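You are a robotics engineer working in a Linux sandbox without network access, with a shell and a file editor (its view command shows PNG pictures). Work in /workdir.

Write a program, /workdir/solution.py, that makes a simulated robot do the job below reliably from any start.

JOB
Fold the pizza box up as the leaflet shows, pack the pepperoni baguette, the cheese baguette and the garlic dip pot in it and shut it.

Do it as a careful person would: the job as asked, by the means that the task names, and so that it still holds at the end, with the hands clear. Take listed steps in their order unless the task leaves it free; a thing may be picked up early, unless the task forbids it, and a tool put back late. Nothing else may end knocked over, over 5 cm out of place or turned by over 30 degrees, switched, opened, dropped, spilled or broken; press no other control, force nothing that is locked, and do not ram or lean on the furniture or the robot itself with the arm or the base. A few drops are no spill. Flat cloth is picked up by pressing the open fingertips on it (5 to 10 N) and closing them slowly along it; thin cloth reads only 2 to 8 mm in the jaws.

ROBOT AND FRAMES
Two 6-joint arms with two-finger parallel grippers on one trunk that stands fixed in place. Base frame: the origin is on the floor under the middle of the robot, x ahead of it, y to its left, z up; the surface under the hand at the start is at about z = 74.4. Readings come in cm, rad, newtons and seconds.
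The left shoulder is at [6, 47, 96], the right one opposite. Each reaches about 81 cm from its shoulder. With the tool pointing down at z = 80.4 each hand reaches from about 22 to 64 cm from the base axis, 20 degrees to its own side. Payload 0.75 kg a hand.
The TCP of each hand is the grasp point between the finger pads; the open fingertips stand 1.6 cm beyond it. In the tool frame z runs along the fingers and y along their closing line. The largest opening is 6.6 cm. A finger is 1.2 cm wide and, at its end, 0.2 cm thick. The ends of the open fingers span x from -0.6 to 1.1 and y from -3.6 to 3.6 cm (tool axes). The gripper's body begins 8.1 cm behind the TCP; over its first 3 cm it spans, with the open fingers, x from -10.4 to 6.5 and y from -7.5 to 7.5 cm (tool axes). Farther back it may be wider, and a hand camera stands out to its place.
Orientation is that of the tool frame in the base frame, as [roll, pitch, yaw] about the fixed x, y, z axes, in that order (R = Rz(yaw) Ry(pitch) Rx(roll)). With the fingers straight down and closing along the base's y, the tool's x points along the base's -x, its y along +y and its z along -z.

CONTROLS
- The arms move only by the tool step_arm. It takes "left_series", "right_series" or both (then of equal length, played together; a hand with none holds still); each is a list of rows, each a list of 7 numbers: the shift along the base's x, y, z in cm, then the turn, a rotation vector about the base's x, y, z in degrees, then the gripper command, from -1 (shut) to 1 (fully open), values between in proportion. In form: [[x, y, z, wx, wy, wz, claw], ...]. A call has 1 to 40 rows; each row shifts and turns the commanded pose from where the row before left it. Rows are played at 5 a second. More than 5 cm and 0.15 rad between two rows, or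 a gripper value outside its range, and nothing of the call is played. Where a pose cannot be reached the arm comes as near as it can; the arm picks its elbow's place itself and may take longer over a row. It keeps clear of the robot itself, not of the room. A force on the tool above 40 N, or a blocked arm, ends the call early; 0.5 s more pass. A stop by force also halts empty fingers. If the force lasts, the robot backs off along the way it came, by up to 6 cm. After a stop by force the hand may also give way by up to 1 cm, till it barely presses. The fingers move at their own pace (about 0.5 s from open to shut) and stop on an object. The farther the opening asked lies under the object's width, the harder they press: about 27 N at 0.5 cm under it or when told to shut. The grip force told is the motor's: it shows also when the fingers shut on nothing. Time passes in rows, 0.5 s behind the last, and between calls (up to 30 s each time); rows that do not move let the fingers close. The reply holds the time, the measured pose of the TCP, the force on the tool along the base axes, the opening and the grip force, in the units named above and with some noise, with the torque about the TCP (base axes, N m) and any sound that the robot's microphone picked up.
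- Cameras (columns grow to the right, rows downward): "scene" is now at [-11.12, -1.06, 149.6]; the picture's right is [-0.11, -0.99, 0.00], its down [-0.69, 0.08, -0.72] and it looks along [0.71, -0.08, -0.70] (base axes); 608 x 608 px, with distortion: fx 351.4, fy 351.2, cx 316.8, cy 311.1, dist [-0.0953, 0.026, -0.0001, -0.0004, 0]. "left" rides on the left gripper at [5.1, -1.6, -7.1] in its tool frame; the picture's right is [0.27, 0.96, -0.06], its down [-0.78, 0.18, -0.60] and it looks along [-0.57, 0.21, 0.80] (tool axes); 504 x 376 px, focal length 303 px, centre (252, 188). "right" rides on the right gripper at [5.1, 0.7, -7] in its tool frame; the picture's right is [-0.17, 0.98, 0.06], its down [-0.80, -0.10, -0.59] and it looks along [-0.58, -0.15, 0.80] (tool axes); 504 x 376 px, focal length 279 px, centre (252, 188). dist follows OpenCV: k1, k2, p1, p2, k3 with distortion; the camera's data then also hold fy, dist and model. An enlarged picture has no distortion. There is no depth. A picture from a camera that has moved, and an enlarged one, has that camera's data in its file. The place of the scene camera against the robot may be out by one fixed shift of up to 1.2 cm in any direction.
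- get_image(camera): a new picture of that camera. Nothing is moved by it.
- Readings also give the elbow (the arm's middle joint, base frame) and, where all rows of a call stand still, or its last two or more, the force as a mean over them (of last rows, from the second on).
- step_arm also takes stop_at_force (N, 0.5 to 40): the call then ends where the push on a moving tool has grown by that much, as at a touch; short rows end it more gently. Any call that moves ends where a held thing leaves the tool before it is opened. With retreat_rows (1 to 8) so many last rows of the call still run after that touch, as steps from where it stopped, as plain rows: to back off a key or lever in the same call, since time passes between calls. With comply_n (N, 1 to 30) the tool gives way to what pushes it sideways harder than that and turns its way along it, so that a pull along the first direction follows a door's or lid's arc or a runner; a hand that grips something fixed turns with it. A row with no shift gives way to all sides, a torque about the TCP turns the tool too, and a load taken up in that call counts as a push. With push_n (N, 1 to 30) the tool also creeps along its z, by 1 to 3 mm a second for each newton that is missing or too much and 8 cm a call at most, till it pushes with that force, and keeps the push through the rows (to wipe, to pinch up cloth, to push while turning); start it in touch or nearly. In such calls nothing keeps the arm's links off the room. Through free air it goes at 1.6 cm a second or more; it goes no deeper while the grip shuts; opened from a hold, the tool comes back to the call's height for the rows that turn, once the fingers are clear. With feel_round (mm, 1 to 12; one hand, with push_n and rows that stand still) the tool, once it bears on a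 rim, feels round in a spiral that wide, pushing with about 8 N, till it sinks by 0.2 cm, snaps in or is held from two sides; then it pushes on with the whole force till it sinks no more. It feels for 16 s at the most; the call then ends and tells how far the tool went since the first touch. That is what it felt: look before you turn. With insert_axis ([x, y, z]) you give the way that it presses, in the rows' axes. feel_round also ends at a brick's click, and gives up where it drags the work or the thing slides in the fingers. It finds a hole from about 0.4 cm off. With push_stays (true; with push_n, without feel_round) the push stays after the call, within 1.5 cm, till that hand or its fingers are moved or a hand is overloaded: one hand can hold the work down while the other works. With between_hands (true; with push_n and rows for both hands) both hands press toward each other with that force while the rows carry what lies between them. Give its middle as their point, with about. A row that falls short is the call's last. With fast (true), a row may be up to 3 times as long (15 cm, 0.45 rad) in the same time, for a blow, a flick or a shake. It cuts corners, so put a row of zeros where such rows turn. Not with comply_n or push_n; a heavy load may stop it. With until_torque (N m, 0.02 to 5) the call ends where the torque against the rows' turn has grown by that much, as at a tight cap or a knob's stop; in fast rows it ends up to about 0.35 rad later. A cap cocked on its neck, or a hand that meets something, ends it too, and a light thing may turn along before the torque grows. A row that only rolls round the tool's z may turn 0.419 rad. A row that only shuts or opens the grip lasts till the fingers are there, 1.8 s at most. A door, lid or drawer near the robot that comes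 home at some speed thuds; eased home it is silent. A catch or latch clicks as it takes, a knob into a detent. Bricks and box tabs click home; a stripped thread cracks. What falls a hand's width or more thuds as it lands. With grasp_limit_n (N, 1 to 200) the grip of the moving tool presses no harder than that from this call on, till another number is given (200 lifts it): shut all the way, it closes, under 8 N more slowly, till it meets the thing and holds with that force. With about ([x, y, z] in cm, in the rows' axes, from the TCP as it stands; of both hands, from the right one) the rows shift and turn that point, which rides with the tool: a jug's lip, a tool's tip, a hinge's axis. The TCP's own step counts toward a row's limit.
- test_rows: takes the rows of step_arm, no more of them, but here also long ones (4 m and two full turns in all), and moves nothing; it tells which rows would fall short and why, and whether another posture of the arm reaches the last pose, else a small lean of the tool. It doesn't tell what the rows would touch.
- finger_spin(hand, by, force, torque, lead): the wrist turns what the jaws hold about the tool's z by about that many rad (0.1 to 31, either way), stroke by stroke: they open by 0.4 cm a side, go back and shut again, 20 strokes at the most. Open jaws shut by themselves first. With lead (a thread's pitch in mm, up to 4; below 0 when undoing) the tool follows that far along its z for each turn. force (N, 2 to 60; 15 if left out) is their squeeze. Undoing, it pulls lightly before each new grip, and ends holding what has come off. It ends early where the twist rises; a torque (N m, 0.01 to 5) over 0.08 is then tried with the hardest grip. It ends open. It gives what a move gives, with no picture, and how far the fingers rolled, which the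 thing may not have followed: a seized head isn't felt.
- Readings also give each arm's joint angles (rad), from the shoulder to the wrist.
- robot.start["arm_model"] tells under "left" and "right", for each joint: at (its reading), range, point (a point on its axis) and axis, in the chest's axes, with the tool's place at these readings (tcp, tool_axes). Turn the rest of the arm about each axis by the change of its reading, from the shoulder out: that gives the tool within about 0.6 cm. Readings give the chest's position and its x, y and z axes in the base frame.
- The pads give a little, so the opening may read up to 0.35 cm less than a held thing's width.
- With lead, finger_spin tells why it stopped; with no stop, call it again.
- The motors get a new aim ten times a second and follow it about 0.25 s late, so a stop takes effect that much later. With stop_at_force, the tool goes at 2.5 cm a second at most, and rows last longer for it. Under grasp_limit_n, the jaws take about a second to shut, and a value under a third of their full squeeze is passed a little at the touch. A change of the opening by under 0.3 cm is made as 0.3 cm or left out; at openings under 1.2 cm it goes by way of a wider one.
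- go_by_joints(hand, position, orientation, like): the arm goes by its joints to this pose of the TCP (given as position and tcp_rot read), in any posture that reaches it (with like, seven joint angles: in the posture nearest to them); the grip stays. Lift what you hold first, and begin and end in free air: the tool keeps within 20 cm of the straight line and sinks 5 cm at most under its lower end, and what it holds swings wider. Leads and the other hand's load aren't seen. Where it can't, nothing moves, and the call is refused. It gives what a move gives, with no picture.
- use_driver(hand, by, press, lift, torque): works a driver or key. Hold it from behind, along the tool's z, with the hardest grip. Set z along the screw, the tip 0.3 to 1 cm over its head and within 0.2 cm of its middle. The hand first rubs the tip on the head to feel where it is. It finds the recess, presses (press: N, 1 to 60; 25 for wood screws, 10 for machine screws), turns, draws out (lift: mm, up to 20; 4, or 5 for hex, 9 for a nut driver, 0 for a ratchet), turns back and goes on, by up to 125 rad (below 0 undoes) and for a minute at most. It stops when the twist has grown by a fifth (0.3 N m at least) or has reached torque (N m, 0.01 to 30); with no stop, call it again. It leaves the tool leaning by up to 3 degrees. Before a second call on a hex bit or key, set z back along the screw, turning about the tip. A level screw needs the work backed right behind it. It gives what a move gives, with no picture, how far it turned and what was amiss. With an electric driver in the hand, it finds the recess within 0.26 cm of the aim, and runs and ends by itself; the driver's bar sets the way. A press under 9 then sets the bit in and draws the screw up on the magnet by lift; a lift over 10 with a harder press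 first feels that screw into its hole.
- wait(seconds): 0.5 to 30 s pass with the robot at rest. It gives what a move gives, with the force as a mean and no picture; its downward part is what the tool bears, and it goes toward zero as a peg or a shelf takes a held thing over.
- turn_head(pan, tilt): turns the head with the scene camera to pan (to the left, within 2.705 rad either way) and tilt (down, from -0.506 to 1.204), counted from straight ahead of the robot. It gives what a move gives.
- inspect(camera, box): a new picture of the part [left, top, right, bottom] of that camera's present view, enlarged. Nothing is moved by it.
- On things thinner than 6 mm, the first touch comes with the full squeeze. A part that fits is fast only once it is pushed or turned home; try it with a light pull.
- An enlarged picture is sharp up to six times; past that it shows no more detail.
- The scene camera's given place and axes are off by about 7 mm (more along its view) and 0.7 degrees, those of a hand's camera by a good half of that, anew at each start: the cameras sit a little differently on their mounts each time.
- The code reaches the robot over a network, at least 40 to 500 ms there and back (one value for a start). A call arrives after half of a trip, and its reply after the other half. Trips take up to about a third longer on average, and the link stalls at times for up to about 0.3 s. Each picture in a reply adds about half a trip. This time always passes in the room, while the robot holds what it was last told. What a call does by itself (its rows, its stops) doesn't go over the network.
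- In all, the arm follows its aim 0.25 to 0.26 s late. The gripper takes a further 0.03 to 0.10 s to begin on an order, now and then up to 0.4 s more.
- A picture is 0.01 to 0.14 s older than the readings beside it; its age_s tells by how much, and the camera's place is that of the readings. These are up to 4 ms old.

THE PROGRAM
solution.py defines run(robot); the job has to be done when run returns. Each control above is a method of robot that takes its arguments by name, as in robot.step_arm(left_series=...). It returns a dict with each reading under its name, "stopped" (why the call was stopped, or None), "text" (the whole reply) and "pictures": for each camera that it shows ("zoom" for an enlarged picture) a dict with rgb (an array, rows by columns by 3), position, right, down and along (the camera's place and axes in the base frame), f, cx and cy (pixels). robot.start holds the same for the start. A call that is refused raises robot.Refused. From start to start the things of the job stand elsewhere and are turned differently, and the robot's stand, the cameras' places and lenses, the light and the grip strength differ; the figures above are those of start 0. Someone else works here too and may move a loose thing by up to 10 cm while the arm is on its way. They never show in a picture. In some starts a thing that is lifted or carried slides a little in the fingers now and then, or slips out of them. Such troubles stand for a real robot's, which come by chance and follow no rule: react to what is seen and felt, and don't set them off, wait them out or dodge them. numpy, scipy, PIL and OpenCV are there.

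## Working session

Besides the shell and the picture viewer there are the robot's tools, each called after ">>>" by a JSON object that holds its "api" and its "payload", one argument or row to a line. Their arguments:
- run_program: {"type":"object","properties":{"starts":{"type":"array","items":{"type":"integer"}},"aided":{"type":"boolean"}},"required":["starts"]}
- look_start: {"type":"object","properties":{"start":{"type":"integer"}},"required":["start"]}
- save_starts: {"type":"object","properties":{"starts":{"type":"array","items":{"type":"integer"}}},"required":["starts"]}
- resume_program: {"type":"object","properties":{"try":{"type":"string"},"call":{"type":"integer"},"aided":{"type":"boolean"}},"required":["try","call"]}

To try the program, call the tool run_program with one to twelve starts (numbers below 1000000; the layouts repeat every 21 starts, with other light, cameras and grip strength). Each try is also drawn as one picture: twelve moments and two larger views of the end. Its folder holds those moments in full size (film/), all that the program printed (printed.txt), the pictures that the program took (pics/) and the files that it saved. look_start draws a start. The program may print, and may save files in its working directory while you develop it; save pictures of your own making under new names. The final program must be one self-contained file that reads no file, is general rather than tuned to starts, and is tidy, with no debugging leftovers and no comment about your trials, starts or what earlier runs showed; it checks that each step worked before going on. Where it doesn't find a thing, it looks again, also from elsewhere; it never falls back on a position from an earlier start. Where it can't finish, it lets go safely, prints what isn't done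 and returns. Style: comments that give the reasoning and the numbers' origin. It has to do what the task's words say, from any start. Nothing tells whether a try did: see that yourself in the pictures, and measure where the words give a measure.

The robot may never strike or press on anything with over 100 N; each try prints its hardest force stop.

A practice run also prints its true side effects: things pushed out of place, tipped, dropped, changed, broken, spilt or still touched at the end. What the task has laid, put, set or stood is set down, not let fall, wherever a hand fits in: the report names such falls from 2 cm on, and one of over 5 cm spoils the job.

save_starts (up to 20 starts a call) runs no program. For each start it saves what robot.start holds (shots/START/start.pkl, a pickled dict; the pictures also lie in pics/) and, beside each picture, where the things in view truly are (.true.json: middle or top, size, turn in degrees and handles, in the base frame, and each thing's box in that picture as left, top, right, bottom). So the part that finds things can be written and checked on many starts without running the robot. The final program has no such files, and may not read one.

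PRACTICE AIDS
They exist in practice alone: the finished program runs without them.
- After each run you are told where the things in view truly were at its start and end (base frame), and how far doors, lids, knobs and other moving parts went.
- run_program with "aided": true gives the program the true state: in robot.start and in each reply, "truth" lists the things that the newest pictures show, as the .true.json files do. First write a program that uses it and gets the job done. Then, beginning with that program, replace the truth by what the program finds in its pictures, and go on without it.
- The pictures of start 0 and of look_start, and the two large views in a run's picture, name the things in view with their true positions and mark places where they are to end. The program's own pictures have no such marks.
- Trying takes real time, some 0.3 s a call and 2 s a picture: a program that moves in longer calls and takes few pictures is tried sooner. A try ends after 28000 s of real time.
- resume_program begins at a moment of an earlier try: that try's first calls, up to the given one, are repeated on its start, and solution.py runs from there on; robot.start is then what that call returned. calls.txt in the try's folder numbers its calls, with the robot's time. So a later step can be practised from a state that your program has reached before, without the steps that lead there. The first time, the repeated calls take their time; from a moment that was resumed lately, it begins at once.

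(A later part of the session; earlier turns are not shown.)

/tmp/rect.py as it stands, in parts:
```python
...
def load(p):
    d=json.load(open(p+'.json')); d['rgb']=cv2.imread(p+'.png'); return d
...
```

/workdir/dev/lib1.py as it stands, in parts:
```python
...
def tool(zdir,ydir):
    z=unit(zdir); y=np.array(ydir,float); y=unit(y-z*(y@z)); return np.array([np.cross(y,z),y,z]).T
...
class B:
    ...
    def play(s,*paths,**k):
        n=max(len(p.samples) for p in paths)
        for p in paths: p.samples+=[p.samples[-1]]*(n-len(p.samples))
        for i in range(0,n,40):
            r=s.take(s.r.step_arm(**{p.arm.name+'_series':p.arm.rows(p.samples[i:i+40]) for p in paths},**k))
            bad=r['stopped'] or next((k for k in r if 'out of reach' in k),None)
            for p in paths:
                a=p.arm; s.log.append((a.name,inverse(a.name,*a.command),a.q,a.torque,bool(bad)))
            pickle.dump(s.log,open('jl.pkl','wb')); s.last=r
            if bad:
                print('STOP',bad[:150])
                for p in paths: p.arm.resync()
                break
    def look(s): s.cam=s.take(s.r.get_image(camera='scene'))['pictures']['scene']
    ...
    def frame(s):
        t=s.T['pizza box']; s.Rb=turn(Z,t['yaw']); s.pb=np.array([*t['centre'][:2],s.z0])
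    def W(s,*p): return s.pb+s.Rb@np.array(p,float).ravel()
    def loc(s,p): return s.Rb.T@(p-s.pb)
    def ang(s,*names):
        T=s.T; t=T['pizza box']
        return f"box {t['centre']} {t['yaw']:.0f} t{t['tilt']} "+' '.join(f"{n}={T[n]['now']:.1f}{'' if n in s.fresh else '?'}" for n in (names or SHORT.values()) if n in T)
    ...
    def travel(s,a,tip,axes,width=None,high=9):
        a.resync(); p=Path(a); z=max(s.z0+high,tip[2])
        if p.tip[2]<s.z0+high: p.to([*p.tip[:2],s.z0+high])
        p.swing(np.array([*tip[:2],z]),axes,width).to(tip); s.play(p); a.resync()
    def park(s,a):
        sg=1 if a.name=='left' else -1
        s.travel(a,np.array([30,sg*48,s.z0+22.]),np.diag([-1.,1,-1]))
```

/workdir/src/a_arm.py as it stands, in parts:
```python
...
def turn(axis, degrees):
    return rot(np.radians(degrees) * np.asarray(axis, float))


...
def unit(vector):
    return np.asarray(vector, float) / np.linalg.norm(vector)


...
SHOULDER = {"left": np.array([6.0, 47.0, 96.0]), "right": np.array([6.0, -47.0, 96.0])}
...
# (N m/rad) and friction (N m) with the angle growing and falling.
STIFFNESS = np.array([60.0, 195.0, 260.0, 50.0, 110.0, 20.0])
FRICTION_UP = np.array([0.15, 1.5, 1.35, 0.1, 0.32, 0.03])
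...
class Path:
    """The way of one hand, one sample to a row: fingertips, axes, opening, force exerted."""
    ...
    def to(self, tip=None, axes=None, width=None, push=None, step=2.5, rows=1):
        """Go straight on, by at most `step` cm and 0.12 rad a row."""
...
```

```bash
cd /workdir && python3 - <<'E'
import pickle,numpy as np
np.set_printoptions(precision=2,suppress=True,linewidth=200)
L=pickle.load(open('runs/012_start0/jl.pkl','rb'))
for n,c,q,t,bad in L:
    print(n[0],((c-q)*1000).round(0),t)
E
```

```text
l [ -1.  -5. -18.   1.   6.  -4.] [ 0.36 -0.24 -2.07 -0.13  0.36  0.01]
r [ -1. -15.  -8.   1.   6.   1.] [-0.02 -1.24  0.93 -0.11 -0.11 -0.05]
r [ -4.  -6.  -7.   9. -12. -14.] [ 0.31  1.9  -0.62 -0.1  -0.24 -0.04]
r [ 6. 21.  3. -8. -2. 16.] [ 0.24 12.11  3.11 -0.47 -0.18  0.08]
r [-0. 23.  0. -6.  4.  9.] [-0.33 11.64  3.38  0.04 -0.34 -0.07]
r [-5. 24. -4. -4.  7.  3.] [-1.09 11.55  3.21  0.25 -0.06 -0.12]
r [-8. 24. -4.  4.  7. -7.] [-0.93 10.94  2.28  0.56  0.5  -0.08]
r [-8. 18.  8. -2. -9. -3.] [-0.78 11.69  2.71  0.6   0.53 -0.06]
r [-6. 23. -2. -5.  6. -0.] [-0.82 11.    3.05  0.46  0.51 -0.04]
r [-4. 21.  2. -0.  5. -6.] [-0.42 10.82  3.28  0.38  0.45 -0.1 ]
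r [ -7.  21.   3.  -2.  -0. -12.] [-0.49 11.04  3.51  0.38  0.49 -0.07]
r [-1. 17.  8. -9. -4. -5.] [ 0.47 11.84  4.15  0.42  0.55 -0.02]
r [  0.  20.   6. -10.  -3.  -8.] [ 0.34 11.29  3.94  0.33  0.42 -0.05]
r [  6.  -4.  14. -14.  -5.  -0.] [-0.24  5.75  4.73  0.29  0.   -0.03]
r [  9.  -2.  12. -11.   6.  10.] [ 0.1   4.08  4.34  0.18 -0.04 -0.06]
r [-3. 21.  2.  0.  3. -1.] [-0.83  9.4   3.34  0.47  0.31 -0.03]
r [-0. 22. -2. -6. 10.  6.] [-0.55  9.98  3.13  0.42  0.33 -0.01]
r [-3. 21.  1. -2.  6. -2.] [-0.51  9.97  2.8   0.13  0.41 -0.1 ]
r [-2. 24. -4. -5. 11.  4.] [-0.68  9.66  2.98  0.31  0.19 -0.03]
r [-7. 21.  2. -8. -2. -1.] [-1.33 10.59  2.76  0.28  0.36 -0.03]
r [-10.  24.  -2.  -7.   2.  -4.] [-1.06 10.85  2.82  0.17  0.28 -0.06]
r [-11.  25.  -4.  -5.   4.  -9.] [-1.55 11.12  2.7   0.03  0.27 -0.12]
r [-13.  24.  -2.  -8.   1.  -8.] [-0.99 11.43  2.83  0.08  0.2  -0.03]
r [  6. -34.  -3.  -7.   5.   7.] [ 0.13 -3.44 -0.16 -0.08  0.3  -0.02]
r [  7. -22. -17.  -2.   8.  -0.] [-0.24 -2.1  -1.92 -0.04  0.3  -0.06]
```

```bash
cd /workdir && sed -i 's/STIFFNESS = np.array(\[60.0, 195.0, 260.0,/STIFFNESS = np.array([60.0, 255.0, 227.0,/' src/a_arm.py && sed -i 's/a.q,a.torque,bool(bad)))/a.q,a.torque,bool(bad),{k:v for k,v in r.items() if k.startswith(a.name)}))/' dev/lib1.py
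cat > dev/e9.py <<'E'
def run(robot):
    b=B(robot,0,74.38); b.frame(); L,R=b.L,b.R
    b.park(L); b.park(R); b.look()
    def pose(xi,zi,t,w):
        A=b.Rb@turn(Y,t)@tool(-Z,-X); return b.W(xi,-2,zi)+A[:,1]*w/2,A
    def rep(t):
        p,A=R.pose(); print(t,'in',b.loc(p-A[:,1]*R.opening/2)[::2],'out',b.loc(p+A[:,1]*R.opening/2)[::2],'F',(b.Rb.T@R.force).round(0),R.opening,b.last['right_gripper_force'],b.ang('sL'))
    for g in (7,12):
        b.frame()
        b.travel(R,*pose(-8.8,2,-3,6.6),high=4)
        b.play(Path(R).to(*pose(-8.8,.5,-3,6.6),step=.5).to(*pose(-8.8,.3,-3,6.6),push=-16*Z,rows=3)); rep('down')
        b.play(Path(R).to(*pose(-8.8,.3,-3,6.2),width=0).to(rows=3),grasp_limit_n=g); rep(g)
        for t,w in ((3,6.2),(10,6.1),(18,6),(26,5.8)):
            b.play(Path(R).to(*pose(-8.8,.3,t,w),width=0)); rep((t,w))
            if R.opening<3: break
        b.play(Path(R).to(width=6.6,push=0*Z,rows=3),grasp_limit_n=200); rep('open')
    D=np.diag([-1.,1,-1]); P=np.array([45,38,b.z0])-[12,-6,0]
    b.travel(L,P+2*Z,D,width=0)
    b.play(Path(L).to(P,step=.5).to(push=-16*Z,rows=3))
    for d in (Y,X):
        for s in (1,2,3,1,-1,-2,-3,0): b.play(Path(L).to(P+d*s*(1 if d is Y else .3)))
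    b.play(Path(L).to(P+3*Z,push=0*Z,rows=3))
    for i in range(6): b.play(Path(L).to())
E
cat src/a_arm.py dev/lib1.py dev/e9.py > solution.py
```

```text
(no output)
```

>>> {"api": "run_program", "payload": {
  "starts": [0],
  "aided": true
}}

```text
start 0: the program ran to its end; ended at 68 s after 41 calls; force stops 1, the hardest at 42 N; side effects: pizza box is still touched; picture: runs/013_start0/film.png
truly, at the start (base frame, cm): pizza box middle [41.9, -10.1, 74.5], turned -8.0 degrees; pepperoni baguette middle [44.8, -55.5, 75.6], turned -104.0 degrees; pizza box inside top [41.9, -10.0, 74.7], turned -8.0 degrees; cheese baguette middle [33.3, -50.2, 75.6], turned -112.0 degrees; garlic dip pot middle [41.2, 39.2, 75.5], turned -126.0 degrees; pizza box left back ear middle [31.2, 4.5, 74.5], turned to 0.0 degrees (shut 90.0, open 0.0); pizza box left side middle [29.4, -8.4, 74.5], turned to 0.0 degrees (shut 90.0, open 0.0); pizza box back wall middle [43.6, 2.8, 74.5], turned to -0.0 degrees (shut 90.0, open 0.0); pizza box left lid wing middle [33.9, 17.1, 74.5], turned to 0.0 degrees (shut 90.0, open 0.0); pizza box inner wall middle [39.3, -28.5, 74.5], turned to 0.0 degrees (shut 90.0, open 0.0); pizza box wall top middle [39.7, -25.8, 74.5], turned to 0.0 degrees (shut 90.0, open 0.0); baking tray middle [40.0, -52.2, 74.9], turned 73.0 degrees; pizza box front wall middle [40.1, -23.1, 74.5], turned to -0.0 degrees (shut 90.0, open 0.0); pizza box lid middle [45.3, 15.2, 74.5], turned to 0.0 degrees (shut 90.0, open 0.0); pizza box left front ear middle [27.6, -21.6, 74.5], turned to -0.0 degrees (shut 90.0, open 0.0); pizza box right back ear middle [56.0, 1.1, 74.5], turned to 0.0 degrees (shut 90.0, open 0.0)
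truly, at the end (base frame, cm): pizza box middle [43.0, -9.1, 74.5], turned -5.0 degrees; pepperoni baguette middle [44.8, -55.5, 75.6], turned -104.0 degrees; cheese baguette middle [33.3, -50.2, 75.6], turned -112.0 degrees; garlic dip pot middle [41.2, 39.2, 75.5], turned -126.0 degrees; pizza box left side middle [30.5, -7.9, 74.5], turned to 0.1 degrees (shut 90.0, open 0.0); pizza box left front ear middle [29.3, -21.1, 74.5], turned to 0.0 degrees (shut 90.0, open 0.0); pizza box left back ear middle [31.7, 5.0, 74.5], turned to 0.0 degrees (shut 90.0, open 0.0); pizza box front wall middle [41.8, -22.1, 74.5], turned to 0.0 degrees (shut 90.0, open 0.0); pizza box wall top middle [41.5, -24.9, 74.5], turned to -0.0 degrees (shut 90.0, open 0.0); pizza box back wall middle [44.2, 3.9, 74.5], turned to 0.0 degrees (shut 90.0, open 0.0); pizza box lid flap middle [46.5, 28.4, 74.5], turned to 0.0 degrees (shut 90.0, open 0.0); pizza box inner wall middle [41.3, -27.5, 74.5], turned to -0.0 degrees (shut 90.0, open 0.0); pizza box right side middle [55.5, -10.3, 74.5], turned to 0.0 degrees (shut 90.0, open 0.0); pizza box left lid wing middle [33.9, 17.8, 74.5], turned to 0.0 degrees (shut 90.0, open 0.0); pizza box right back ear middle [56.7, 2.7, 74.5], turned to 0.0 degrees (shut 90.0, open 0.0); pizza box lid middle [45.4, 16.4, 74.5], turned to 0.0 degrees (shut 90.0, open 0.0)
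truly, parts that move: pizza box left back ear turns from 90 (shut) to 0 (open) degrees: 0 at the start, 0 to 0 on the way, 0 at the end; pizza box left side turns from 90 (shut) to 0 (open) degrees: 0 at the start, 0 to 7.3 on the way, 0.1 at the end; pizza box back wall turns from 90 (shut) to 0 (open) degrees: -0 at the start, -0 to -0 on the way, 0 at the end; pizza box left lid wing turns from 90 (shut) to 0 (open) degrees: 0 at the start, 0 to 0 on the way, 0 at the end; pizza box inner wall turns from 90 (shut) to 0 (open) degrees: 0 at the start, 0 to 0 on the way, -0 at the end; pizza box wall top turns from 90 (shut) to 0 (open) degrees: 0 at the start, 0 to 0 on the way, -0 at the end; pizza box front wall turns from 90 (shut) to 0 (open) degrees: -0 at the start, -0 to -0 on the way, 0 at the end; pizza box lid turns from 90 (shut) to 0 (open) degrees: 0 at the start, 0 to 0 on the way, 0 at the end
down in [-8.91  0.21] out [-15.49  -0.1 ] F [ -4. -10.  24.] 6.59 0.0 box [41.9, -10.1, 74.5] -8 t0 sL=0.0
7 in [-9.01  0.2 ] out [-15.47  -0.09] F [-3. -4. 24.] 6.46 5.3 box [41.8, -10.1, 74.5] -8 t0 sL=0.0
(3, 6.2) in [-9.07  0.26] out [-13.84   0.48] F [-1. -4. 18.] 4.77 0.7 box [41.7, -10.1, 74.5] -8 t0 sL=0.0
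(10, 6.1) in [-9.47  0.28] out [-12.42   0.76] F [ 1. -2. 13.] 2.99 0.8 box [41.4, -10.2, 74.5] -8 t0 sL=0.0
open in [-8.63  0.25] out [-15.04   1.39] F [-2. -2.  6.] 6.51 0.2 box [42.3, -9.7, 74.5] -6 t0 sL=0.0
down in [-9.04  0.23] out [-15.57  -0.06] F [-2. -5. 24.] 6.54 0.0 box [42.3, -9.7, 74.5] -6 t0 sL=0.0
12 in [-9.36  0.22] out [-15.09  -0.05] F [-4. -3. 25.] 5.73 9.9 box [42.0, -9.7, 74.5] -7 t0 sL=0.1
(3, 6.2) in [-9.38  0.27] out [-15.08   0.6 ] F [ -8. -12.  24.] 5.71 9.9 box [42.0, -9.7, 74.5] -7 t0 sL=7.3
(10, 6.1) in [-9.78  0.28] out [-13.13   0.87] F [-2. -3. 14.] 3.41 0.0 box [41.7, -9.8, 74.5] -7 t0 sL=0.0
(18, 6) in [-11.07   0.34] out [-11.65   0.53] F [-2. -6. 10.] 0.61 0.0 box [40.7, -10.1, 74.5] -8 t0 sL=0.0
open in [-9.16  0.3 ] out [-15.35   2.37] F [-3. -1.  5.] 6.53 0.1 box [42.9, -9.1, 74.5] -5 t0 sL=0.1
STOP stopped in row 1 (left hand): the force on the tool passed its limit at 42 N (the readings are from after the stop); the commanded pose is now the mea
```

```bash
cd /workdir && cat > dev/e10.py <<'E'
def run(robot):
    b=B(robot,0,74.38); b.frame(); L,R=b.L,b.R
    b.park(L); b.park(R); b.look()
    def rep(t):
        p,A=R.pose(); print(t,'in',b.loc(p-A[:,1]*R.opening/2)[::2],'out',b.loc(p+A[:,1]*R.opening/2)[::2],'F',(b.Rb.T@R.force).round(0),'Ty %.2f'%(b.Rb.T@b.last['right_ft_torque'])[1],R.opening,b.last['right_gripper_force'],b.T['sL']['now'],b.T['feL']['now'])
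    for g,y,lean in ((12,-2,0),(16,-2,20),(10,-13.5,0)):
        def pose(xi,zi,t,w):
            A=b.Rb@turn(Y,t)@turn(X,lean)@tool(-Z,-X); return b.W(xi,y,zi+.4*np.sin(np.radians(lean)))+A[:,1]*w/2,A
        b.frame()
        b.travel(R,*pose(-8.6,2,-3,6.6),high=4,width=6.6)
        b.play(Path(R).to(*pose(-8.6,.5,-3,6.6),step=.5).to(*pose(-8.6,.3,-3,6.6),push=-18*Z,rows=3)); rep('down')
        b.play(Path(R).to(width=0).to(rows=3),grasp_limit_n=g); rep(g)
        for t in (-2,-1,0,1,2,3,4,5,6,8,10,12,15,18,22,26,30):
            w=R.opening
            b.play(Path(R).to(*pose(-8.6,.3,t,6.5),width=0)); rep(t)
            if R.opening<w-.7: break
        b.play(Path(R).to(R.aim[0]+2*Z,width=6.6,push=0*Z,rows=3),grasp_limit_n=200); rep('open')
    b.park(R)
    D=np.diag([-1.,1,-1]); P=np.array([50,45,b.z0])
    b.travel(L,P+2*Z,D,width=0)
    b.play(Path(L).to(P,step=.5).to(push=-14*Z,rows=3))
    for d in (Y,X):
        for s in (1,2,3,1,-1,-2,-3,0): b.play(Path(L).to(P+d*s*(1 if d is Y else .2)))
    b.play(Path(L).to(P+3*Z,push=0*Z,rows=3))
    for i in range(6): b.play(Path(L).to())
E
cat src/a_arm.py dev/lib1.py dev/e10.py > solution.py
```

```text
(no output)
```

>>> {"api": "run_program", "payload": {
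  "starts": [0],
  "aided": true
}}

```text
start 0: the program ran to its end; ended at 122 s after 70 calls; force stops 1, the hardest at 44 N; side effects: none; picture: runs/014_start0/film.png
truly, at the start (base frame, cm): pizza box middle [41.9, -10.1, 74.5], turned -8.0 degrees; pepperoni baguette middle [44.8, -55.5, 75.6], turned -104.0 degrees; pizza box inside top [41.9, -10.0, 74.7], turned -8.0 degrees; cheese baguette middle [33.3, -50.2, 75.6], turned -112.0 degrees; garlic dip pot middle [41.2, 39.2, 75.5], turned -126.0 degrees; pizza box left back ear middle [31.2, 4.5, 74.5], turned to 0.0 degrees (shut 90.0, open 0.0); pizza box left side middle [29.4, -8.4, 74.5], turned to 0.0 degrees (shut 90.0, open 0.0); pizza box back wall middle [43.6, 2.8, 74.5], turned to -0.0 degrees (shut 90.0, open 0.0); pizza box left lid wing middle [33.9, 17.1, 74.5], turned to 0.0 degrees (shut 90.0, open 0.0); pizza box inner wall middle [39.3, -28.5, 74.5], turned to 0.0 degrees (shut 90.0, open 0.0); pizza box wall top middle [39.7, -25.8, 74.5], turned to 0.0 degrees (shut 90.0, open 0.0); baking tray middle [40.0, -52.2, 74.9], turned 73.0 degrees; pizza box front wall middle [40.1, -23.1, 74.5], turned to -0.0 degrees (shut 90.0, open 0.0); pizza box lid middle [45.3, 15.2, 74.5], turned to 0.0 degrees (shut 90.0, open 0.0); pizza box left front ear middle [27.6, -21.6, 74.5], turned to -0.0 degrees (shut 90.0, open 0.0); pizza box right back ear middle [56.0, 1.1, 74.5], turned to 0.0 degrees (shut 90.0, open 0.0)
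truly, at the end (base frame, cm): pizza box middle [43.7, -10.1, 74.5], turned -6.0 degrees; pepperoni baguette middle [44.8, -55.5, 75.6], turned -104.0 degrees; pizza box inside top [43.7, -10.0, 74.7], turned -6.0 degrees; cheese baguette middle [33.3, -50.2, 75.6], turned -112.0 degrees; garlic dip pot middle [41.2, 39.2, 75.5], turned -126.0 degrees; pizza box lid flap middle [47.8, 27.4, 74.5], turned to 0.0 degrees (shut 90.0, open 0.0); baking tray middle [40.0, -52.2, 74.9], turned 73.0 degrees; pizza box lid middle [46.5, 15.3, 74.5], turned to 0.1 degrees (shut 90.0, open 0.0); pizza box right lid wing middle [58.0, 14.4, 74.5], turned to 0.0 degrees (shut 90.0, open 0.0); pizza box left lid wing middle [35.0, 16.9, 74.5], turned to 0.0 degrees (shut 90.0, open 0.0); pizza box inner wall middle [41.7, -28.5, 74.6], turned to 0.0 degrees (shut 90.0, open 0.0); pizza box wall top middle [42.0, -25.9, 74.5], turned to 0.6 degrees (shut 90.0, open 0.0); pizza box left front ear middle [29.8, -22.0, 75.0], turned to 4.8 degrees (shut 90.0, open 0.0); pizza box front wall middle [42.3, -23.2, 74.5], turned to 0.1 degrees (shut 90.0, open 0.0); napkin holder middle [87.0, 49.7, 79.4], turned -86.0 degrees; paper napkins middle [87.0, 49.7, 81.5], turned -86.0 degrees
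truly, parts that move: pizza box left back ear turns from 90 (shut) to 0 (open) degrees: 0 at the start, 0 to 0.1 on the way, 0.1 at the end; pizza box left side turns from 90 (shut) to 0 (open) degrees: 0 at the start, 0 to 19.9 on the way, 4.6 at the end; pizza box back wall turns from 90 (shut) to 0 (open) degrees: -0 at the start, -0.5 to -0 on the way, -0.1 at the end; pizza box left lid wing turns from 90 (shut) to 0 (open) degrees: 0 at the start, 0 to 0 on the way, 0 at the end; pizza box inner wall turns from 90 (shut) to 0 (open) degrees: 0 at the start, 0 to 0 on the way, 0 at the end; pizza box wall top turns from 90 (shut) to 0 (open) degrees: 0 at the start, 0 to 0.6 on the way, 0.6 at the end; pizza box front wall turns from 90 (shut) to 0 (open) degrees: -0 at the start, -0.1 to 0.3 on the way, 0.1 at the end; pizza box lid turns from 90 (shut) to 0 (open) degrees: 0 at the start, 0 to 0.1 on the way, 0.1 at the end
 -1.08 6.05 10.6 9.3 0.0
6 in [-8.98  0.24] out [-14.99   0.88] F [ -6. -10.  23.] Ty -1.17 6.05 10.4 11.0 0.0
8 in [-8.99  0.26] out [-14.96   1.07] F [-6. -9. 22.] Ty -1.06 6.03 10.9 12.1 0.0
10 in [-9.37  0.28] out [-13.21   0.94] F [ 1. -1. 18.] Ty -0.25 3.9 0.1 0.1 0.0
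open in [-8.5   2.02] out [-14.99   3.17] F [ 2.  3. -9.] Ty -0.14 6.59 0.1 0.1 0.0
down in [-8.79  0.45] out [-15.37   0.15] F [ -2. -10.  27.] Ty 0.54 6.59 0.0 0.1 0.0
STOP stopped in row 1 (right hand): the force on the tool passed its limit at 44 N (the readings are from after the stop); the commanded pose is now the me
16 in [-10.25   0.39] out [-15.34   0.15] F [-1. -1. -3.] Ty -0.15 5.1 0.1 0.1 0.1
-2 in [-10.86   0.43] out [-14.03   0.32] F [-6. -6.  6.] Ty -0.28 3.18 0.5 -0.0 0.0
open in [-8.9   1.99] out [-15.46   1.8 ] F [-0.  3. -9.] Ty -0.14 6.56 0.0 -0.0 0.0
down in [-8.54  0.31] out [-15.11  -0.02] F [-5. -9. 31.] Ty 0.81 6.58 0.4 -0.0 0.0
10 in [-9.13  0.27] out [-15.11  -0.01] F [-7. -5. 32.] Ty 0.00 5.98 8.6 0.0 0.0
-2 in [-9.13  0.24] out [-14.71   0.04] F [-8. -9. 26.] Ty -1.01 5.58 6.4 0.2 0.1
-1 in [-9.12  0.26] out [-14.7    0.18] F [-7. -9. 26.] Ty -0.92 5.58 8.5 1.2 0.8
0 in [-9.13  0.26] out [-14.71   0.24] F [-7. -8. 23.] Ty -0.94 5.58 8.3 1.5 1.4
1 in [-9.14  0.25] out [-14.71   0.37] F [-5. -5. 29.] Ty -0.70 5.57 8.2 2.3 2.4
2 in [-9.15  0.26] out [-14.71   0.44] F [-6. -8. 23.] Ty -0.97 5.57 7.7 2.7 3.0
3 in [-9.14  0.27] out [-14.7    0.57] F [-5. -5. 25.] Ty -0.86 5.57 8.0 3.4 3.9
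4 in [-9.14  0.28] out [-14.7    0.64] F [-7. -7. 23.] Ty -0.99 5.57 8.3 3.8 4.5
5 in [-9.13  0.28] out [-14.68   0.77] F [-6. -5. 21.] Ty -1.03 5.57 8.3 4.7 5.4
6 in [-9.14  0.29] out [-14.68   0.84] F [-7. -8. 23.] Ty -0.98 5.57 8.3 5.0 6.0
8 in [-9.12  0.29] out [-14.64   1.07] F [-5. -6. 22.] Ty -0.97 5.57 8.2 6.4 7.9
10 in [-9.15  0.31] out [-14.61   1.28] F [-3. -3. 23.] Ty -0.51 5.55 7.7 7.6 9.4
12 in [-9.15  0.35] out [-14.59   1.48] F [-7. -6. 22.] Ty -0.98 5.55 8.1 8.7 10.7
15 in [-9.16  0.34] out [-14.51   1.77] F [-3. -4. 23.] Ty -0.73 5.54 8.0 11.0 12.6
18 in [-9.15  0.33] out [-14.43   2.02] F [-8. -5. 22.] Ty -1.00 5.54 8.3 12.6 14.8
22 in [-9.14  0.34] out [-14.29   2.38] F [-9. -5. 22.] Ty -1.04 5.54 8.7 14.8 17.6
26 in [-9.21  0.4 ] out [-14.08   2.78] F [-8. -4. 21.] Ty -0.68 5.42 7.2 18.1 19.6
30 in [-9.46  0.42] out [-13.96   2.98] F [-8. -4. 20.] Ty -0.82 5.18 5.4 19.9 21.1
open in [-8.52  1.95] out [-14.23   5.23] F [ 0.  1. -8.] Ty -0.19 6.59 0.2 4.6 4.8
```

```bash
cd /workdir && head -14 runs/014_start0/printed.txt; python3 - <<'E'
import pickle,numpy as np
np.set_printoptions(precision=2,suppress=True,linewidth=200)
L=pickle.load(open('runs/014_start0/jl.pkl','rb'))
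for n,c,q,t,bad,r in L[-25:]:
    j=np.array(r['left_joint angles']); 
    print(n[0],((c-q)*1000).round(0),((c-np.delete(j,2))*1000).round(0),t,r['left_contact_force'],r['left_ft_torque'])
E
```

```text
down in [-8.72  0.2 ] out [-15.3  -0.1] F [-4. -9. 27.] Ty 0.28 6.59 0.0 0.0 0.0
12 in [-8.97  0.21] out [-15.06  -0.08] F [-3. -7. 26.] Ty -0.01 6.1 10.7 -0.0 0.0
-2 in [-8.96  0.21] out [-15.06   0.  ] F [-5. -8. 26.] Ty -1.11 6.1 10.2 1.0 0.0
-1 in [-8.97  0.23] out [-15.05   0.12] F [-6. -9. 22.] Ty -0.92 6.08 9.5 2.1 0.0
0 in [-8.96  0.23] out [-15.04   0.22] F [-4. -8. 24.] Ty -1.00 6.08 10.2 3.2 0.0
1 in [-8.97  0.24] out [-15.02   0.32] F [-5. -8. 23.] Ty -0.97 6.06 10.6 4.5 0.0
2 in [-8.97  0.23] out [-15.02   0.43] F [-5. -9. 24.] Ty -1.08 6.06 10.4 5.7 0.0
3 in [-8.97  0.26] out [-15.02   0.56] F [-5. -9. 23.] Ty -1.06 6.06 10.4 7.0 0.0
4 in [-8.97  0.26] out [-15.     0.66] F [-7. -9. 23.] Ty -1.08 6.05 11.4 8.1 0.0
5 in [-8.98  0.23] out [-15.     0.74] F [ -8. -11.  23.] Ty -1.08 6.05 10.6 9.3 0.0
6 in [-8.98  0.24] out [-14.99   0.88] F [ -6. -10.  23.] Ty -1.17 6.05 10.4 11.0 0.0
8 in [-8.99  0.26] out [-14.96   1.07] F [-6. -9. 22.] Ty -1.06 6.03 10.9 12.1 0.0
10 in [-9.37  0.28] out [-13.21   0.94] F [ 1. -1. 18.] Ty -0.25 3.9 0.1 0.1 0.0
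open in [-8.5   2.02] out [-14.99   3.17] F [ 2.  3. -9.] Ty -0.14 6.59 0.1 0.1 0.0
l [ -3. -12.   6.  -3. -12.   4.] [ -79.  -13.    8.  -17.  -14. -132.] [ 0.14  1.79  1.35 -0.04 -0.34 -0.02] [2.1, -0.4, 4.1] [0.05, 0.34, -0.02]
l [-1. 16. 13. -0. -0. -1.] [ -85.   17.   12.  -12.   -1. -142.] [-0.1   9.97  6.02  0.05 -0.45  0.  ] [5.5, 0.0, 22.4] [-0.05, 0.45, 0.0]
l [27. 10. 14.  1. -1. 13.] [ -57.   10.   13.  -16.   -1. -105.] [ 1.56  8.14  4.46 -0.04  0.3  -0.02] [2.1, -3.6, 18.3] [0.02, -0.3, -0.02]
l [47.  9. 14.  5. -1. 11.] [-33.   9.  14. -18.  -2. -57.] [ 3.02  7.65  4.35 -0.01  0.15 -0.04] [2.6, -6.9, 17.2] [-0.03, -0.15, -0.04]
l [67. 13.  7. 12.  0.  8.] [ -8.  13.   7. -23.  -0. -11.] [ 4.38  8.19  3.29 -0.06  0.28 -0.08] [-3.9, -9.7, 18.4] [0.0, -0.28, -0.08]
l [19. 10. 12.  8. -0. -7.] [-60.  10.  12. -21.  -1. -94.] [ 0.96  7.7   4.47  0.1  -0.02  0.  ] [3.3, -2.3, 17.3] [-0.14, 0.02, 0.0]
l [-21.  15.   2.  -7.  -1.  -4.] [-109.   15.    3.   -8.   -3. -185.] [-1.92  8.96  2.59  0.01  0.09  0.07] [-8.6, 4.7, 20.1] [0.05, -0.09, 0.07]
l [-42.  17.  -1.  -9.   0. -13.] [-132.   17.   -1.   -8.   -1. -218.] [-3.32  9.23  2.45 -0.05  0.11 -0.  ] [-9.8, 7.9, 20.7] [0.06, -0.11, 0.0]
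l [-64.  19.  -5. -11.   2. -14.] [-155.   19.   -4.   -7.   -0. -263.] [-4.18  9.81  2.    0.02  0.31  0.08] [-13.3, 10.0, 22.0] [0.03, -0.31, 0.08]
l [ 5. -2. 14.  0. -3.  3.] [ -80.   -1.   14.  -12.   -5. -142.] [ 0.15  5.21  4.84 -0.1  -0.36 -0.03] [11.1, -0.8, 11.7] [0.12, 0.36, -0.03]
l [ 5. 21. -8.  0.  7.  3.] [ -80.   21.   -9.  -14.    8. -141.] [ 0.19  9.13  3.41 -0.07 -0.37 -0.03] [-5.2, -0.2, 20.5] [0.08, 0.37, -0.03]
l [  5.  24. -15.   0.   8.   3.] [ -79.   23.  -14.  -14.    8. -141.] [-0.06 10.43  1.9  -0.01  0.3   0.03] [-15.7, 0.8, 23.4] [0.03, -0.3, 0.03]
l [  5.  23. -15.  -2.  -1.   5.] [ -79.   22.  -14.  -14.   -3. -140.] [-0.09 11.42  1.8   0.1   0.26  0.08] [-18.6, 1.0, 25.5] [-0.07, -0.26, 0.08]
l [ 4. -0. 10.  1. -6.  2.] [ -80.    0.    9.  -14.   -7. -141.] [ 0.25  6.03  4.64 -0.05 -0.4  -0.01] [8.2, -0.9, 13.5] [0.08, 0.4, -0.01]
l [ 3. -4. 19. -2. -1.  3.] [ -82.   -4.   19.  -14.   -3. -142.] [ 0.55  4.14  4.7  -0.05 -0.44 -0.03] [12.9, -1.8, 9.3] [0.06, 0.44, -0.03]
l [ 2. -5. 21. -1.  3.  3.] [ -82.   -6.   21.  -14.    3. -143.] [-0.14  3.32  5.06 -0.02 -0.39 -0.03] [16.6, -0.4, 7.5] [0.02, 0.39, -0.03]
l [ 2. -8. 24. -1.  8.  3.] [ -83.   -5.   22.  -14.    8. -144.] [ 0.37  3.59  5.42  0.   -0.37  0.01] [17.6, -1.6, 8.1] [0.02, 0.37, 0.01]
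l [ 3. 16. -2. -0.  7.  2.] [ -81.   19.   -4.  -12.    7. -142.] [0.11 9.68 2.11 0.06 0.3  0.01] [-12.8, 0.3, 21.8] [-0.09, -0.3, 0.01]
l [  3. -35. -15.   1.   6.  -7.] [ -81.  -35.  -14.  -17.    5. -132.] [ 0.29 -3.79 -2.24 -0.14  0.38 -0.11] [-1.4, -0.6, -8.6] [0.07, -0.38, -0.11]
l [  3. -35. -15.   1.   6.  -7.] [ -81.  -35.  -14.  -17.    5. -132.] [ 0.08 -4.24 -2.07 -0.11  0.36 -0.09] [0.6, -0.2, -9.5] [0.05, -0.36, -0.09]
l [  3. -35. -15.   1.   6.  -7.] [ -81.  -35.  -14.  -17.    5. -132.] [ 0.16 -4.08 -1.9  -0.1   0.39 -0.06] [1.0, -0.4, -9.1] [0.06, -0.39, -0.06]
l [  3. -35. -15.   1.   6.  -7.] [ -81.  -35.  -14.  -17.    5. -132.] [ 0.12 -3.54 -1.64 -0.12  0.39 -0.09] [0.9, -0.3, -7.9] [0.07, -0.39, -0.09]
l [  3. -35. -15.   1.   6.  -7.] [ -81.  -35.  -14.  -17.    5. -132.] [ 0.61 -3.76 -1.75 -0.1   0.39 -0.06] [0.9, -1.4, -8.4] [0.06, -0.39, -0.06]
l [  3. -35. -15.   1.   6.  -7.] [ -81.  -35.  -14.  -17.    5. -132.] [ 0.12 -4.07 -1.92 -0.17  0.41 -0.09] [0.9, -0.3, -9.1] [0.13, -0.42, -0.09]
l [  3. -35. -15.   1.   6.  -7.] [ -81.  -35.  -14.  -17.    5. -132.] [-0.02 -3.77 -1.72 -0.13  0.39 -0.08] [1.1, 0.0, -8.4] [0.08, -0.39, -0.08]
```

```bash
cd /workdir && sed -i 's/STIFFNESS = np.array(\[60.0, 255.0, 227.0,/STIFFNESS = np.array([65.0, 255.0, 280.0,/' src/a_arm.py
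cat > dev/e11.py <<'E'
def run(robot):
    b=B(robot,0,74.38); b.frame(); L,R=b.L,b.R
    b.park(L); b.park(R); b.look()
    for s,n in ((-1,'L'),(1,'R')):
        def rep(t):
            p,A=R.pose(); print(t,'in',b.loc(p+s*A[:,1]*R.opening/2)[::2],'out',b.loc(p-s*A[:,1]*R.opening/2)[::2],'F',(b.Rb.T@R.force).round(0),R.opening,b.last['right_gripper_force'],b.T['s'+n]['now'],b.T['fe'+n]['now'],b.T['pizza box']['centre'])
        def pose(xi,zi,t,w):
            A=b.Rb@turn(Y,-s*t)@tool(-Z,-X); return b.W(s*xi,y,zi)-s*A[:,1]*w/2,A
        b.frame(); y=-13.7
        b.travel(R,*pose(8.8,2,-3,6.6),high=7,width=6.6)
        b.play(Path(R).to(*pose(8.8,.5,-3,6.6),step=.5).to(*pose(8.8,.3,-3,6.6),push=-16*Z,rows=3)); rep('down')
        b.play(Path(R).to(width=0).to(rows=3),grasp_limit_n=10); rep('grip')
        w=R.opening; p,A=R.pose(); xi=s*b.loc(p+s*A[:,1]*w/2)[0]
        for t in (10,20,28,34,40,46):
            b.play(Path(R).to(*pose(xi,.3,t,w),width=0,rows=3)); rep(t)
        b.play(Path(R).to(R.aim[0]+1*Z,width=6.6,push=0*Z,rows=3),grasp_limit_n=200); rep('open')
        b.frame(); y=-6
        b.travel(R,*pose(9.3,2,0,6.6),high=6,width=6.6)
        b.play(Path(R).to(*pose(9.3,.5,0,6.6),step=.5).to(*pose(9.3,.3,0,6.6),push=-12*Z,rows=3)); rep('down')
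        b.play(Path(R).to(*pose(9.3,.3,0,5),width=0,rows=2).to(rows=3),grasp_limit_n=10); rep('grip')
        for t in (8,16,24):
            b.play(Path(R).to(*pose(9.6,.3,t,R.opening),width=0,rows=3)); rep(t)
        b.play(Path(R).to(*pose(9.9,.7,15,.3),push=0*Z,rows=4).to(rows=3),grasp_limit_n=200); rep('pinch')
        b.play(Path(R).to(*pose(8.7,.7,0,3),width=3,rows=4)); rep('free')
        b.play(Path(R).to(R.aim[0]+7*Z))
    b.park(R); b.look()
E
cat src/a_arm.py dev/lib1.py dev/e11.py > solution.py
```

```text
(no output)
```

>>> {"api": "run_program", "payload": {
  "starts": [0],
  "aided": true
}}

```text
start 0: the program ran to its end; ended at 105 s after 43 calls; force stops 0; side effects: none; picture: runs/015_start0/film.png
truly, at the start (base frame, cm): pizza box middle [41.9, -10.1, 74.5], turned -8.0 degrees; pepperoni baguette middle [44.8, -55.5, 75.6], turned -104.0 degrees; pizza box inside top [41.9, -10.0, 74.7], turned -8.0 degrees; cheese baguette middle [33.3, -50.2, 75.6], turned -112.0 degrees; garlic dip pot middle [41.2, 39.2, 75.5], turned -126.0 degrees; pizza box left back ear middle [31.2, 4.5, 74.5], turned to 0.0 degrees (shut 90.0, open 0.0); pizza box left side middle [29.4, -8.4, 74.5], turned to 0.0 degrees (shut 90.0, open 0.0); pizza box back wall middle [43.6, 2.8, 74.5], turned to -0.0 degrees (shut 90.0, open 0.0); pizza box left lid wing middle [33.9, 17.1, 74.5], turned to 0.0 degrees (shut 90.0, open 0.0); pizza box inner wall middle [39.3, -28.5, 74.5], turned to 0.0 degrees (shut 90.0, open 0.0); pizza box wall top middle [39.7, -25.8, 74.5], turned to 0.0 degrees (shut 90.0, open 0.0); baking tray middle [40.0, -52.2, 74.9], turned 73.0 degrees; pizza box front wall middle [40.1, -23.1, 74.5], turned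 to -0.0 degrees (shut 90.0, open 0.0); pizza box lid middle [45.3, 15.2, 74.5], turned to 0.0 degrees (shut 90.0, open 0.0); pizza box left front ear middle [27.6, -21.6, 74.5], turned to -0.0 degrees (shut 90.0, open 0.0); pizza box right back ear middle [56.0, 1.1, 74.5], turned to 0.0 degrees (shut 90.0, open 0.0)
truly, at the end (base frame, cm): pizza box middle [41.4, -9.7, 74.5], turned -9.0 degrees; pepperoni baguette middle [44.8, -55.5, 75.6], turned -104.0 degrees; pizza box inside top [41.4, -9.5, 74.7], turned -9.0 degrees; cheese baguette middle [33.3, -50.2, 75.6], turned -112.0 degrees; garlic dip pot middle [41.2, 39.2, 75.5], turned -126.0 degrees; baking tray middle [40.0, -52.2, 74.9], turned 73.0 degrees; pizza box inner wall middle [38.3, -27.9, 74.6], turned to 0.1 degrees (shut 90.0, open 0.0); pizza box wall top middle [38.8, -25.3, 74.5], turned to 0.5 degrees (shut 90.0, open 0.0); pizza box lid flap middle [47.6, 27.5, 74.5], turned to 0.0 degrees (shut 90.0, open 0.0); pizza box front wall middle [39.2, -22.6, 74.5], turned to 0.0 degrees (shut 90.0, open 0.0); pizza box left front ear middle [26.9, -20.7, 75.3], turned to 7.9 degrees (shut 90.0, open 0.0); pizza box left lid wing middle [34.2, 17.8, 74.5], turned to 0.1 degrees (shut 90.0, open 0.0); pizza box right front ear middle [51.6, -24.8, 75.1], turned to 7.3 degrees (shut 90.0, open 0.0); pizza box lid middle [45.6, 15.6, 74.5], turned to 0.0 degrees (shut 90.0, open 0.0)
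truly, parts that move: pizza box left back ear turns from 90 (shut) to 0 (open) degrees: 0 at the start, 0 to 0 on the way, -0 at the end; pizza box left side turns from 90 (shut) to 0 (open) degrees: 0 at the start, 0 to 30 on the way, 8.2 at the end; pizza box back wall turns from 90 (shut) to 0 (open) degrees: -0 at the start, -1.6 to -0 on the way, -0 at the end; pizza box left lid wing turns from 90 (shut) to 0 (open) degrees: 0 at the start, 0 to 0.1 on the way, 0.1 at the end; pizza box inner wall turns from 90 (shut) to 0 (open) degrees: 0 at the start, 0 to 0.1 on the way, 0.1 at the end; pizza box wall top turns from 90 (shut) to 0 (open) degrees: 0 at the start, 0 to 0.5 on the way, 0.5 at the end; pizza box front wall turns from 90 (shut) to 0 (open) degrees: -0 at the start, -0.7 to 1.2 on the way, 0 at the end; pizza box lid turns from 90 (shut) to 0 (open) degrees: 0 at the start, 0 to 0 on the way, 0 at the end
 -10.1, 74.7]
34 in [-9.9   0.45] out [-14.14   3.29] F [-8. -4. 23.] 5.1 5.5 24.3 21.7 [41.5, -10.1, 74.7]
40 in [-10.73   0.48] out [-14.09   3.33] F [-11.  -5.  21.] 4.4 5.8 25.5 21.3 [41.5, -10.1, 74.8]
46 in [-10.91   0.63] out [-11.9    1.64] F [-8. -5.  4.] 1.41 0.1 7.4 9.6 [41.4, -10.5, 74.5]
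open in [-9.18  0.6 ] out [-13.76   5.33] F [ 5.  5. -8.] 6.59 0.1 7.4 8.4 [41.2, -10.5, 74.5]
down in [-9.35  0.23] out [-15.91   0.23] F [-1. -2. 16.] 6.56 0.1 7.4 8.4 [41.2, -10.5, 74.5]
grip in [-9.38  0.23] out [-14.79   0.25] F [-3. -2. 19.] 5.41 8.1 7.5 8.3 [41.2, -10.4, 74.5]
8 in [-9.41  0.26] out [-14.74   0.99] F [-4. -7. 15.] 5.38 8.4 16.2 8.3 [41.2, -10.4, 74.5]
16 in [-9.41  0.3 ] out [-14.52   1.74] F [-3. -6. 15.] 5.31 8.1 25.3 8.3 [41.2, -10.4, 74.5]
24 in [-9.81  0.36] out [-14.3    2.35] F [-7. -6. 14.] 4.91 4.5 30.0 8.3 [41.2, -10.4, 74.5]
pinch in [-10.12   0.52] out [-10.12   0.52] F [ 7.  9. -8.] 0.0 21.1 8.0 8.3 [41.9, -10.2, 74.5]
free in [-8.73  0.56] out [-11.69   0.58] F [ 6.  9. -5.] 2.96 0.1 7.8 8.3 [42.0, -10.2, 74.5]
down in [8.92 0.37] out [15.42  0.07] F [-3. -2. 24.] 6.51 0.1 0.0 1.1 [42.0, -10.2, 74.5]
grip in [9.15 0.38] out [14.88  0.08] F [-5. -3. 26.] 5.74 8.2 0.0 1.0 [42.2, -10.3, 74.5]
10 in [9.14 0.35] out [14.76  1.33] F [ 6.  3. 15.] 5.7 7.5 7.7 12.3 [42.2, -10.3, 74.5]
20 in [9.18 0.37] out [14.52  2.3 ] F [ 7.  5. 15.] 5.68 8.1 14.4 19.1 [42.2, -10.3, 74.5]
28 in [9.57 0.43] out [14.21  2.91] F [ 7.  4. 11.] 5.25 4.3 20.2 21.7 [42.1, -10.3, 74.6]
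34 in [9.88 0.23] out [12.01  1.6 ] F [2. 1. 6.] 2.53 0.1 4.3 10.1 [41.6, -10.2, 74.5]
40 in [10.11  0.34] out [10.88  0.95] F [ 2. -0.  6.] 0.98 11.1 1.0 7.4 [41.7, -10.2, 74.7]
46 in [10.13  0.41] out [10.61  0.87] F [5. 3. 8.] 0.66 16.7 0.4 6.9 [41.8, -10.2, 74.8]
open in [8.59 0.38] out [13.2   5.08] F [  8.   5. -10.] 6.59 0.1 3.8 9.5 [40.7, -9.5, 74.5]
down in [9.26 0.34] out [15.85  0.32] F [ 0. -2. 19.] 6.59 0.0 3.8 7.4 [40.8, -9.5, 74.5]
grip in [9.28 0.32] out [15.1   0.34] F [10.  8. 10.] 5.82 7.8 4.4 7.3 [40.9, -9.5, 74.5]
8 in [9.33 0.32] out [15.07  1.03] F [ 6.  4. 15.] 5.79 8.1 13.0 7.3 [40.9, -9.5, 74.5]
16 in [9.65 0.34] out [14.31  1.62] F [ 4.  5. 13.] 4.83 0.0 4.9 7.3 [41.1, -9.5, 74.5]
24 in [10.42  0.34] out [12.09  1.06] F [2. 2. 6.] 1.82 0.1 4.9 7.3 [41.6, -9.7, 74.5]
pinch in [9.92 0.35] out [9.92 0.35] F [-7. -9.  2.] 0.0 19.8 4.9 7.3 [41.6, -9.8, 74.5]
free in [8.79 0.63] out [11.81  0.64] F [-11. -10.   3.] 3.02 0.0 4.9 7.3 [41.4, -9.7, 74.5]
```

```bash
cd /workdir && cat > dev/e12.py <<'E'
def run(robot):
    b=B(robot,0,74.38); b.frame(); L,R=b.L,b.R
    b.park(L); b.park(R); b.look()
    # drag test with the left hand, tangential
    P=b.W(0,8,.3); tg=unit(np.cross(Z,P-SHOULDER['left']))
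    b.travel(L,P+2*Z,b.Rb@turn(X,-20)@tool(-Z,X),width=5)
    for f,ds in ((8,(1,2,3,4)),(18,(5,6,7,8))):
        b.play(Path(L).to(P+tg*(ds[0]-1)+.1*Z,step=.5).to(push=-f*Z,rows=3))
        for d in ds:
            b.play(Path(L).to(P+tg*d,step=.5)); print('drag',f,d,'moved %.2f'%((L.pose()[0]-P)@tg),'F',L.force,'tau',L.torque[:3],b.T['pizza box']['centre'],b.T['pizza box']['yaw'])
    b.play(Path(L).to(L.pose()[0],rows=2).to(L.pose()[0]+2*Z,push=0*Z,rows=3)); b.park(L)
    s,n=-1,'L'
    def rep(t):
        p,A=R.pose(); print(t,'in',b.loc(p+s*A[:,1]*R.opening/2)[::2],'out',b.loc(p-s*A[:,1]*R.opening/2)[::2],'e',b.Rb.T@(p-R.aim[0]),'F',(b.Rb.T@R.force).round(0),R.opening,b.T['s'+n]['now'],b.T['pizza box']['centre'])
    def pose(xi,zi,t,w,lean=0):
        A=b.Rb@turn(Y,-s*t)@turn(X,lean)@tool(-Z,-X); return b.W(s*xi,y,zi)-s*A[:,1]*w/2,A
    b.frame(); y=-13.7
    b.travel(R,*pose(8.8,2,-3,6.6),high=7,width=6.6)
    b.play(Path(R).to(*pose(8.8,.5,-3,6.6),step=.5).to(*pose(8.8,.3,-3,6.6),push=-18*Z,rows=3))
    b.play(Path(R).to(width=0).to(rows=3),grasp_limit_n=10)
    w=R.opening; p,A=R.pose(); xi=s*b.loc(p+s*A[:,1]*w/2)[0]
    b.play(Path(R).to(*pose(xi,.3,28,w),width=0,rows=8)); rep(28)
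    b.play(Path(R).to(width=6.6,rows=2).to(R.aim[0]+1*Z,push=0*Z,rows=3),grasp_limit_n=200); rep('open')
    b.frame(); y=-7
    b.travel(R,*pose(16,2,-30,-6.6,25),high=6,width=6.6)
    b.travel(L,b.W(-6,7,2),b.Rb@turn(X,-30)@tool(-Z,X),width=5)
    b.play(Path(L).to(b.W(-6,7,0.5),step=.5).to(push=-18*Z,rows=3))
    b.play(Path(R).to(*pose(16,.2,-30,-6.6,25),step=.5).to(*pose(15,.2,-30,-6.6,25),step=.5).to(push=b.Rb@X*4,rows=2)); rep('under')
    for a in (10,20,30,40,50,60,70):
        r=np.radians(a); b.play(Path(R).to(*pose(10.17+4.6*np.cos(r),4.6*np.sin(r),-30+a/4,-6.6,25),step=.5)); rep(a)
    b.play(Path(R).to(push=0*Z,rows=2).to(*pose(15,2,-10,-6.6,25),step=1)); rep('off')
    b.look()
E
cat src/a_arm.py dev/lib1.py dev/e12.py > solution.py
```

```text
(no output)
```

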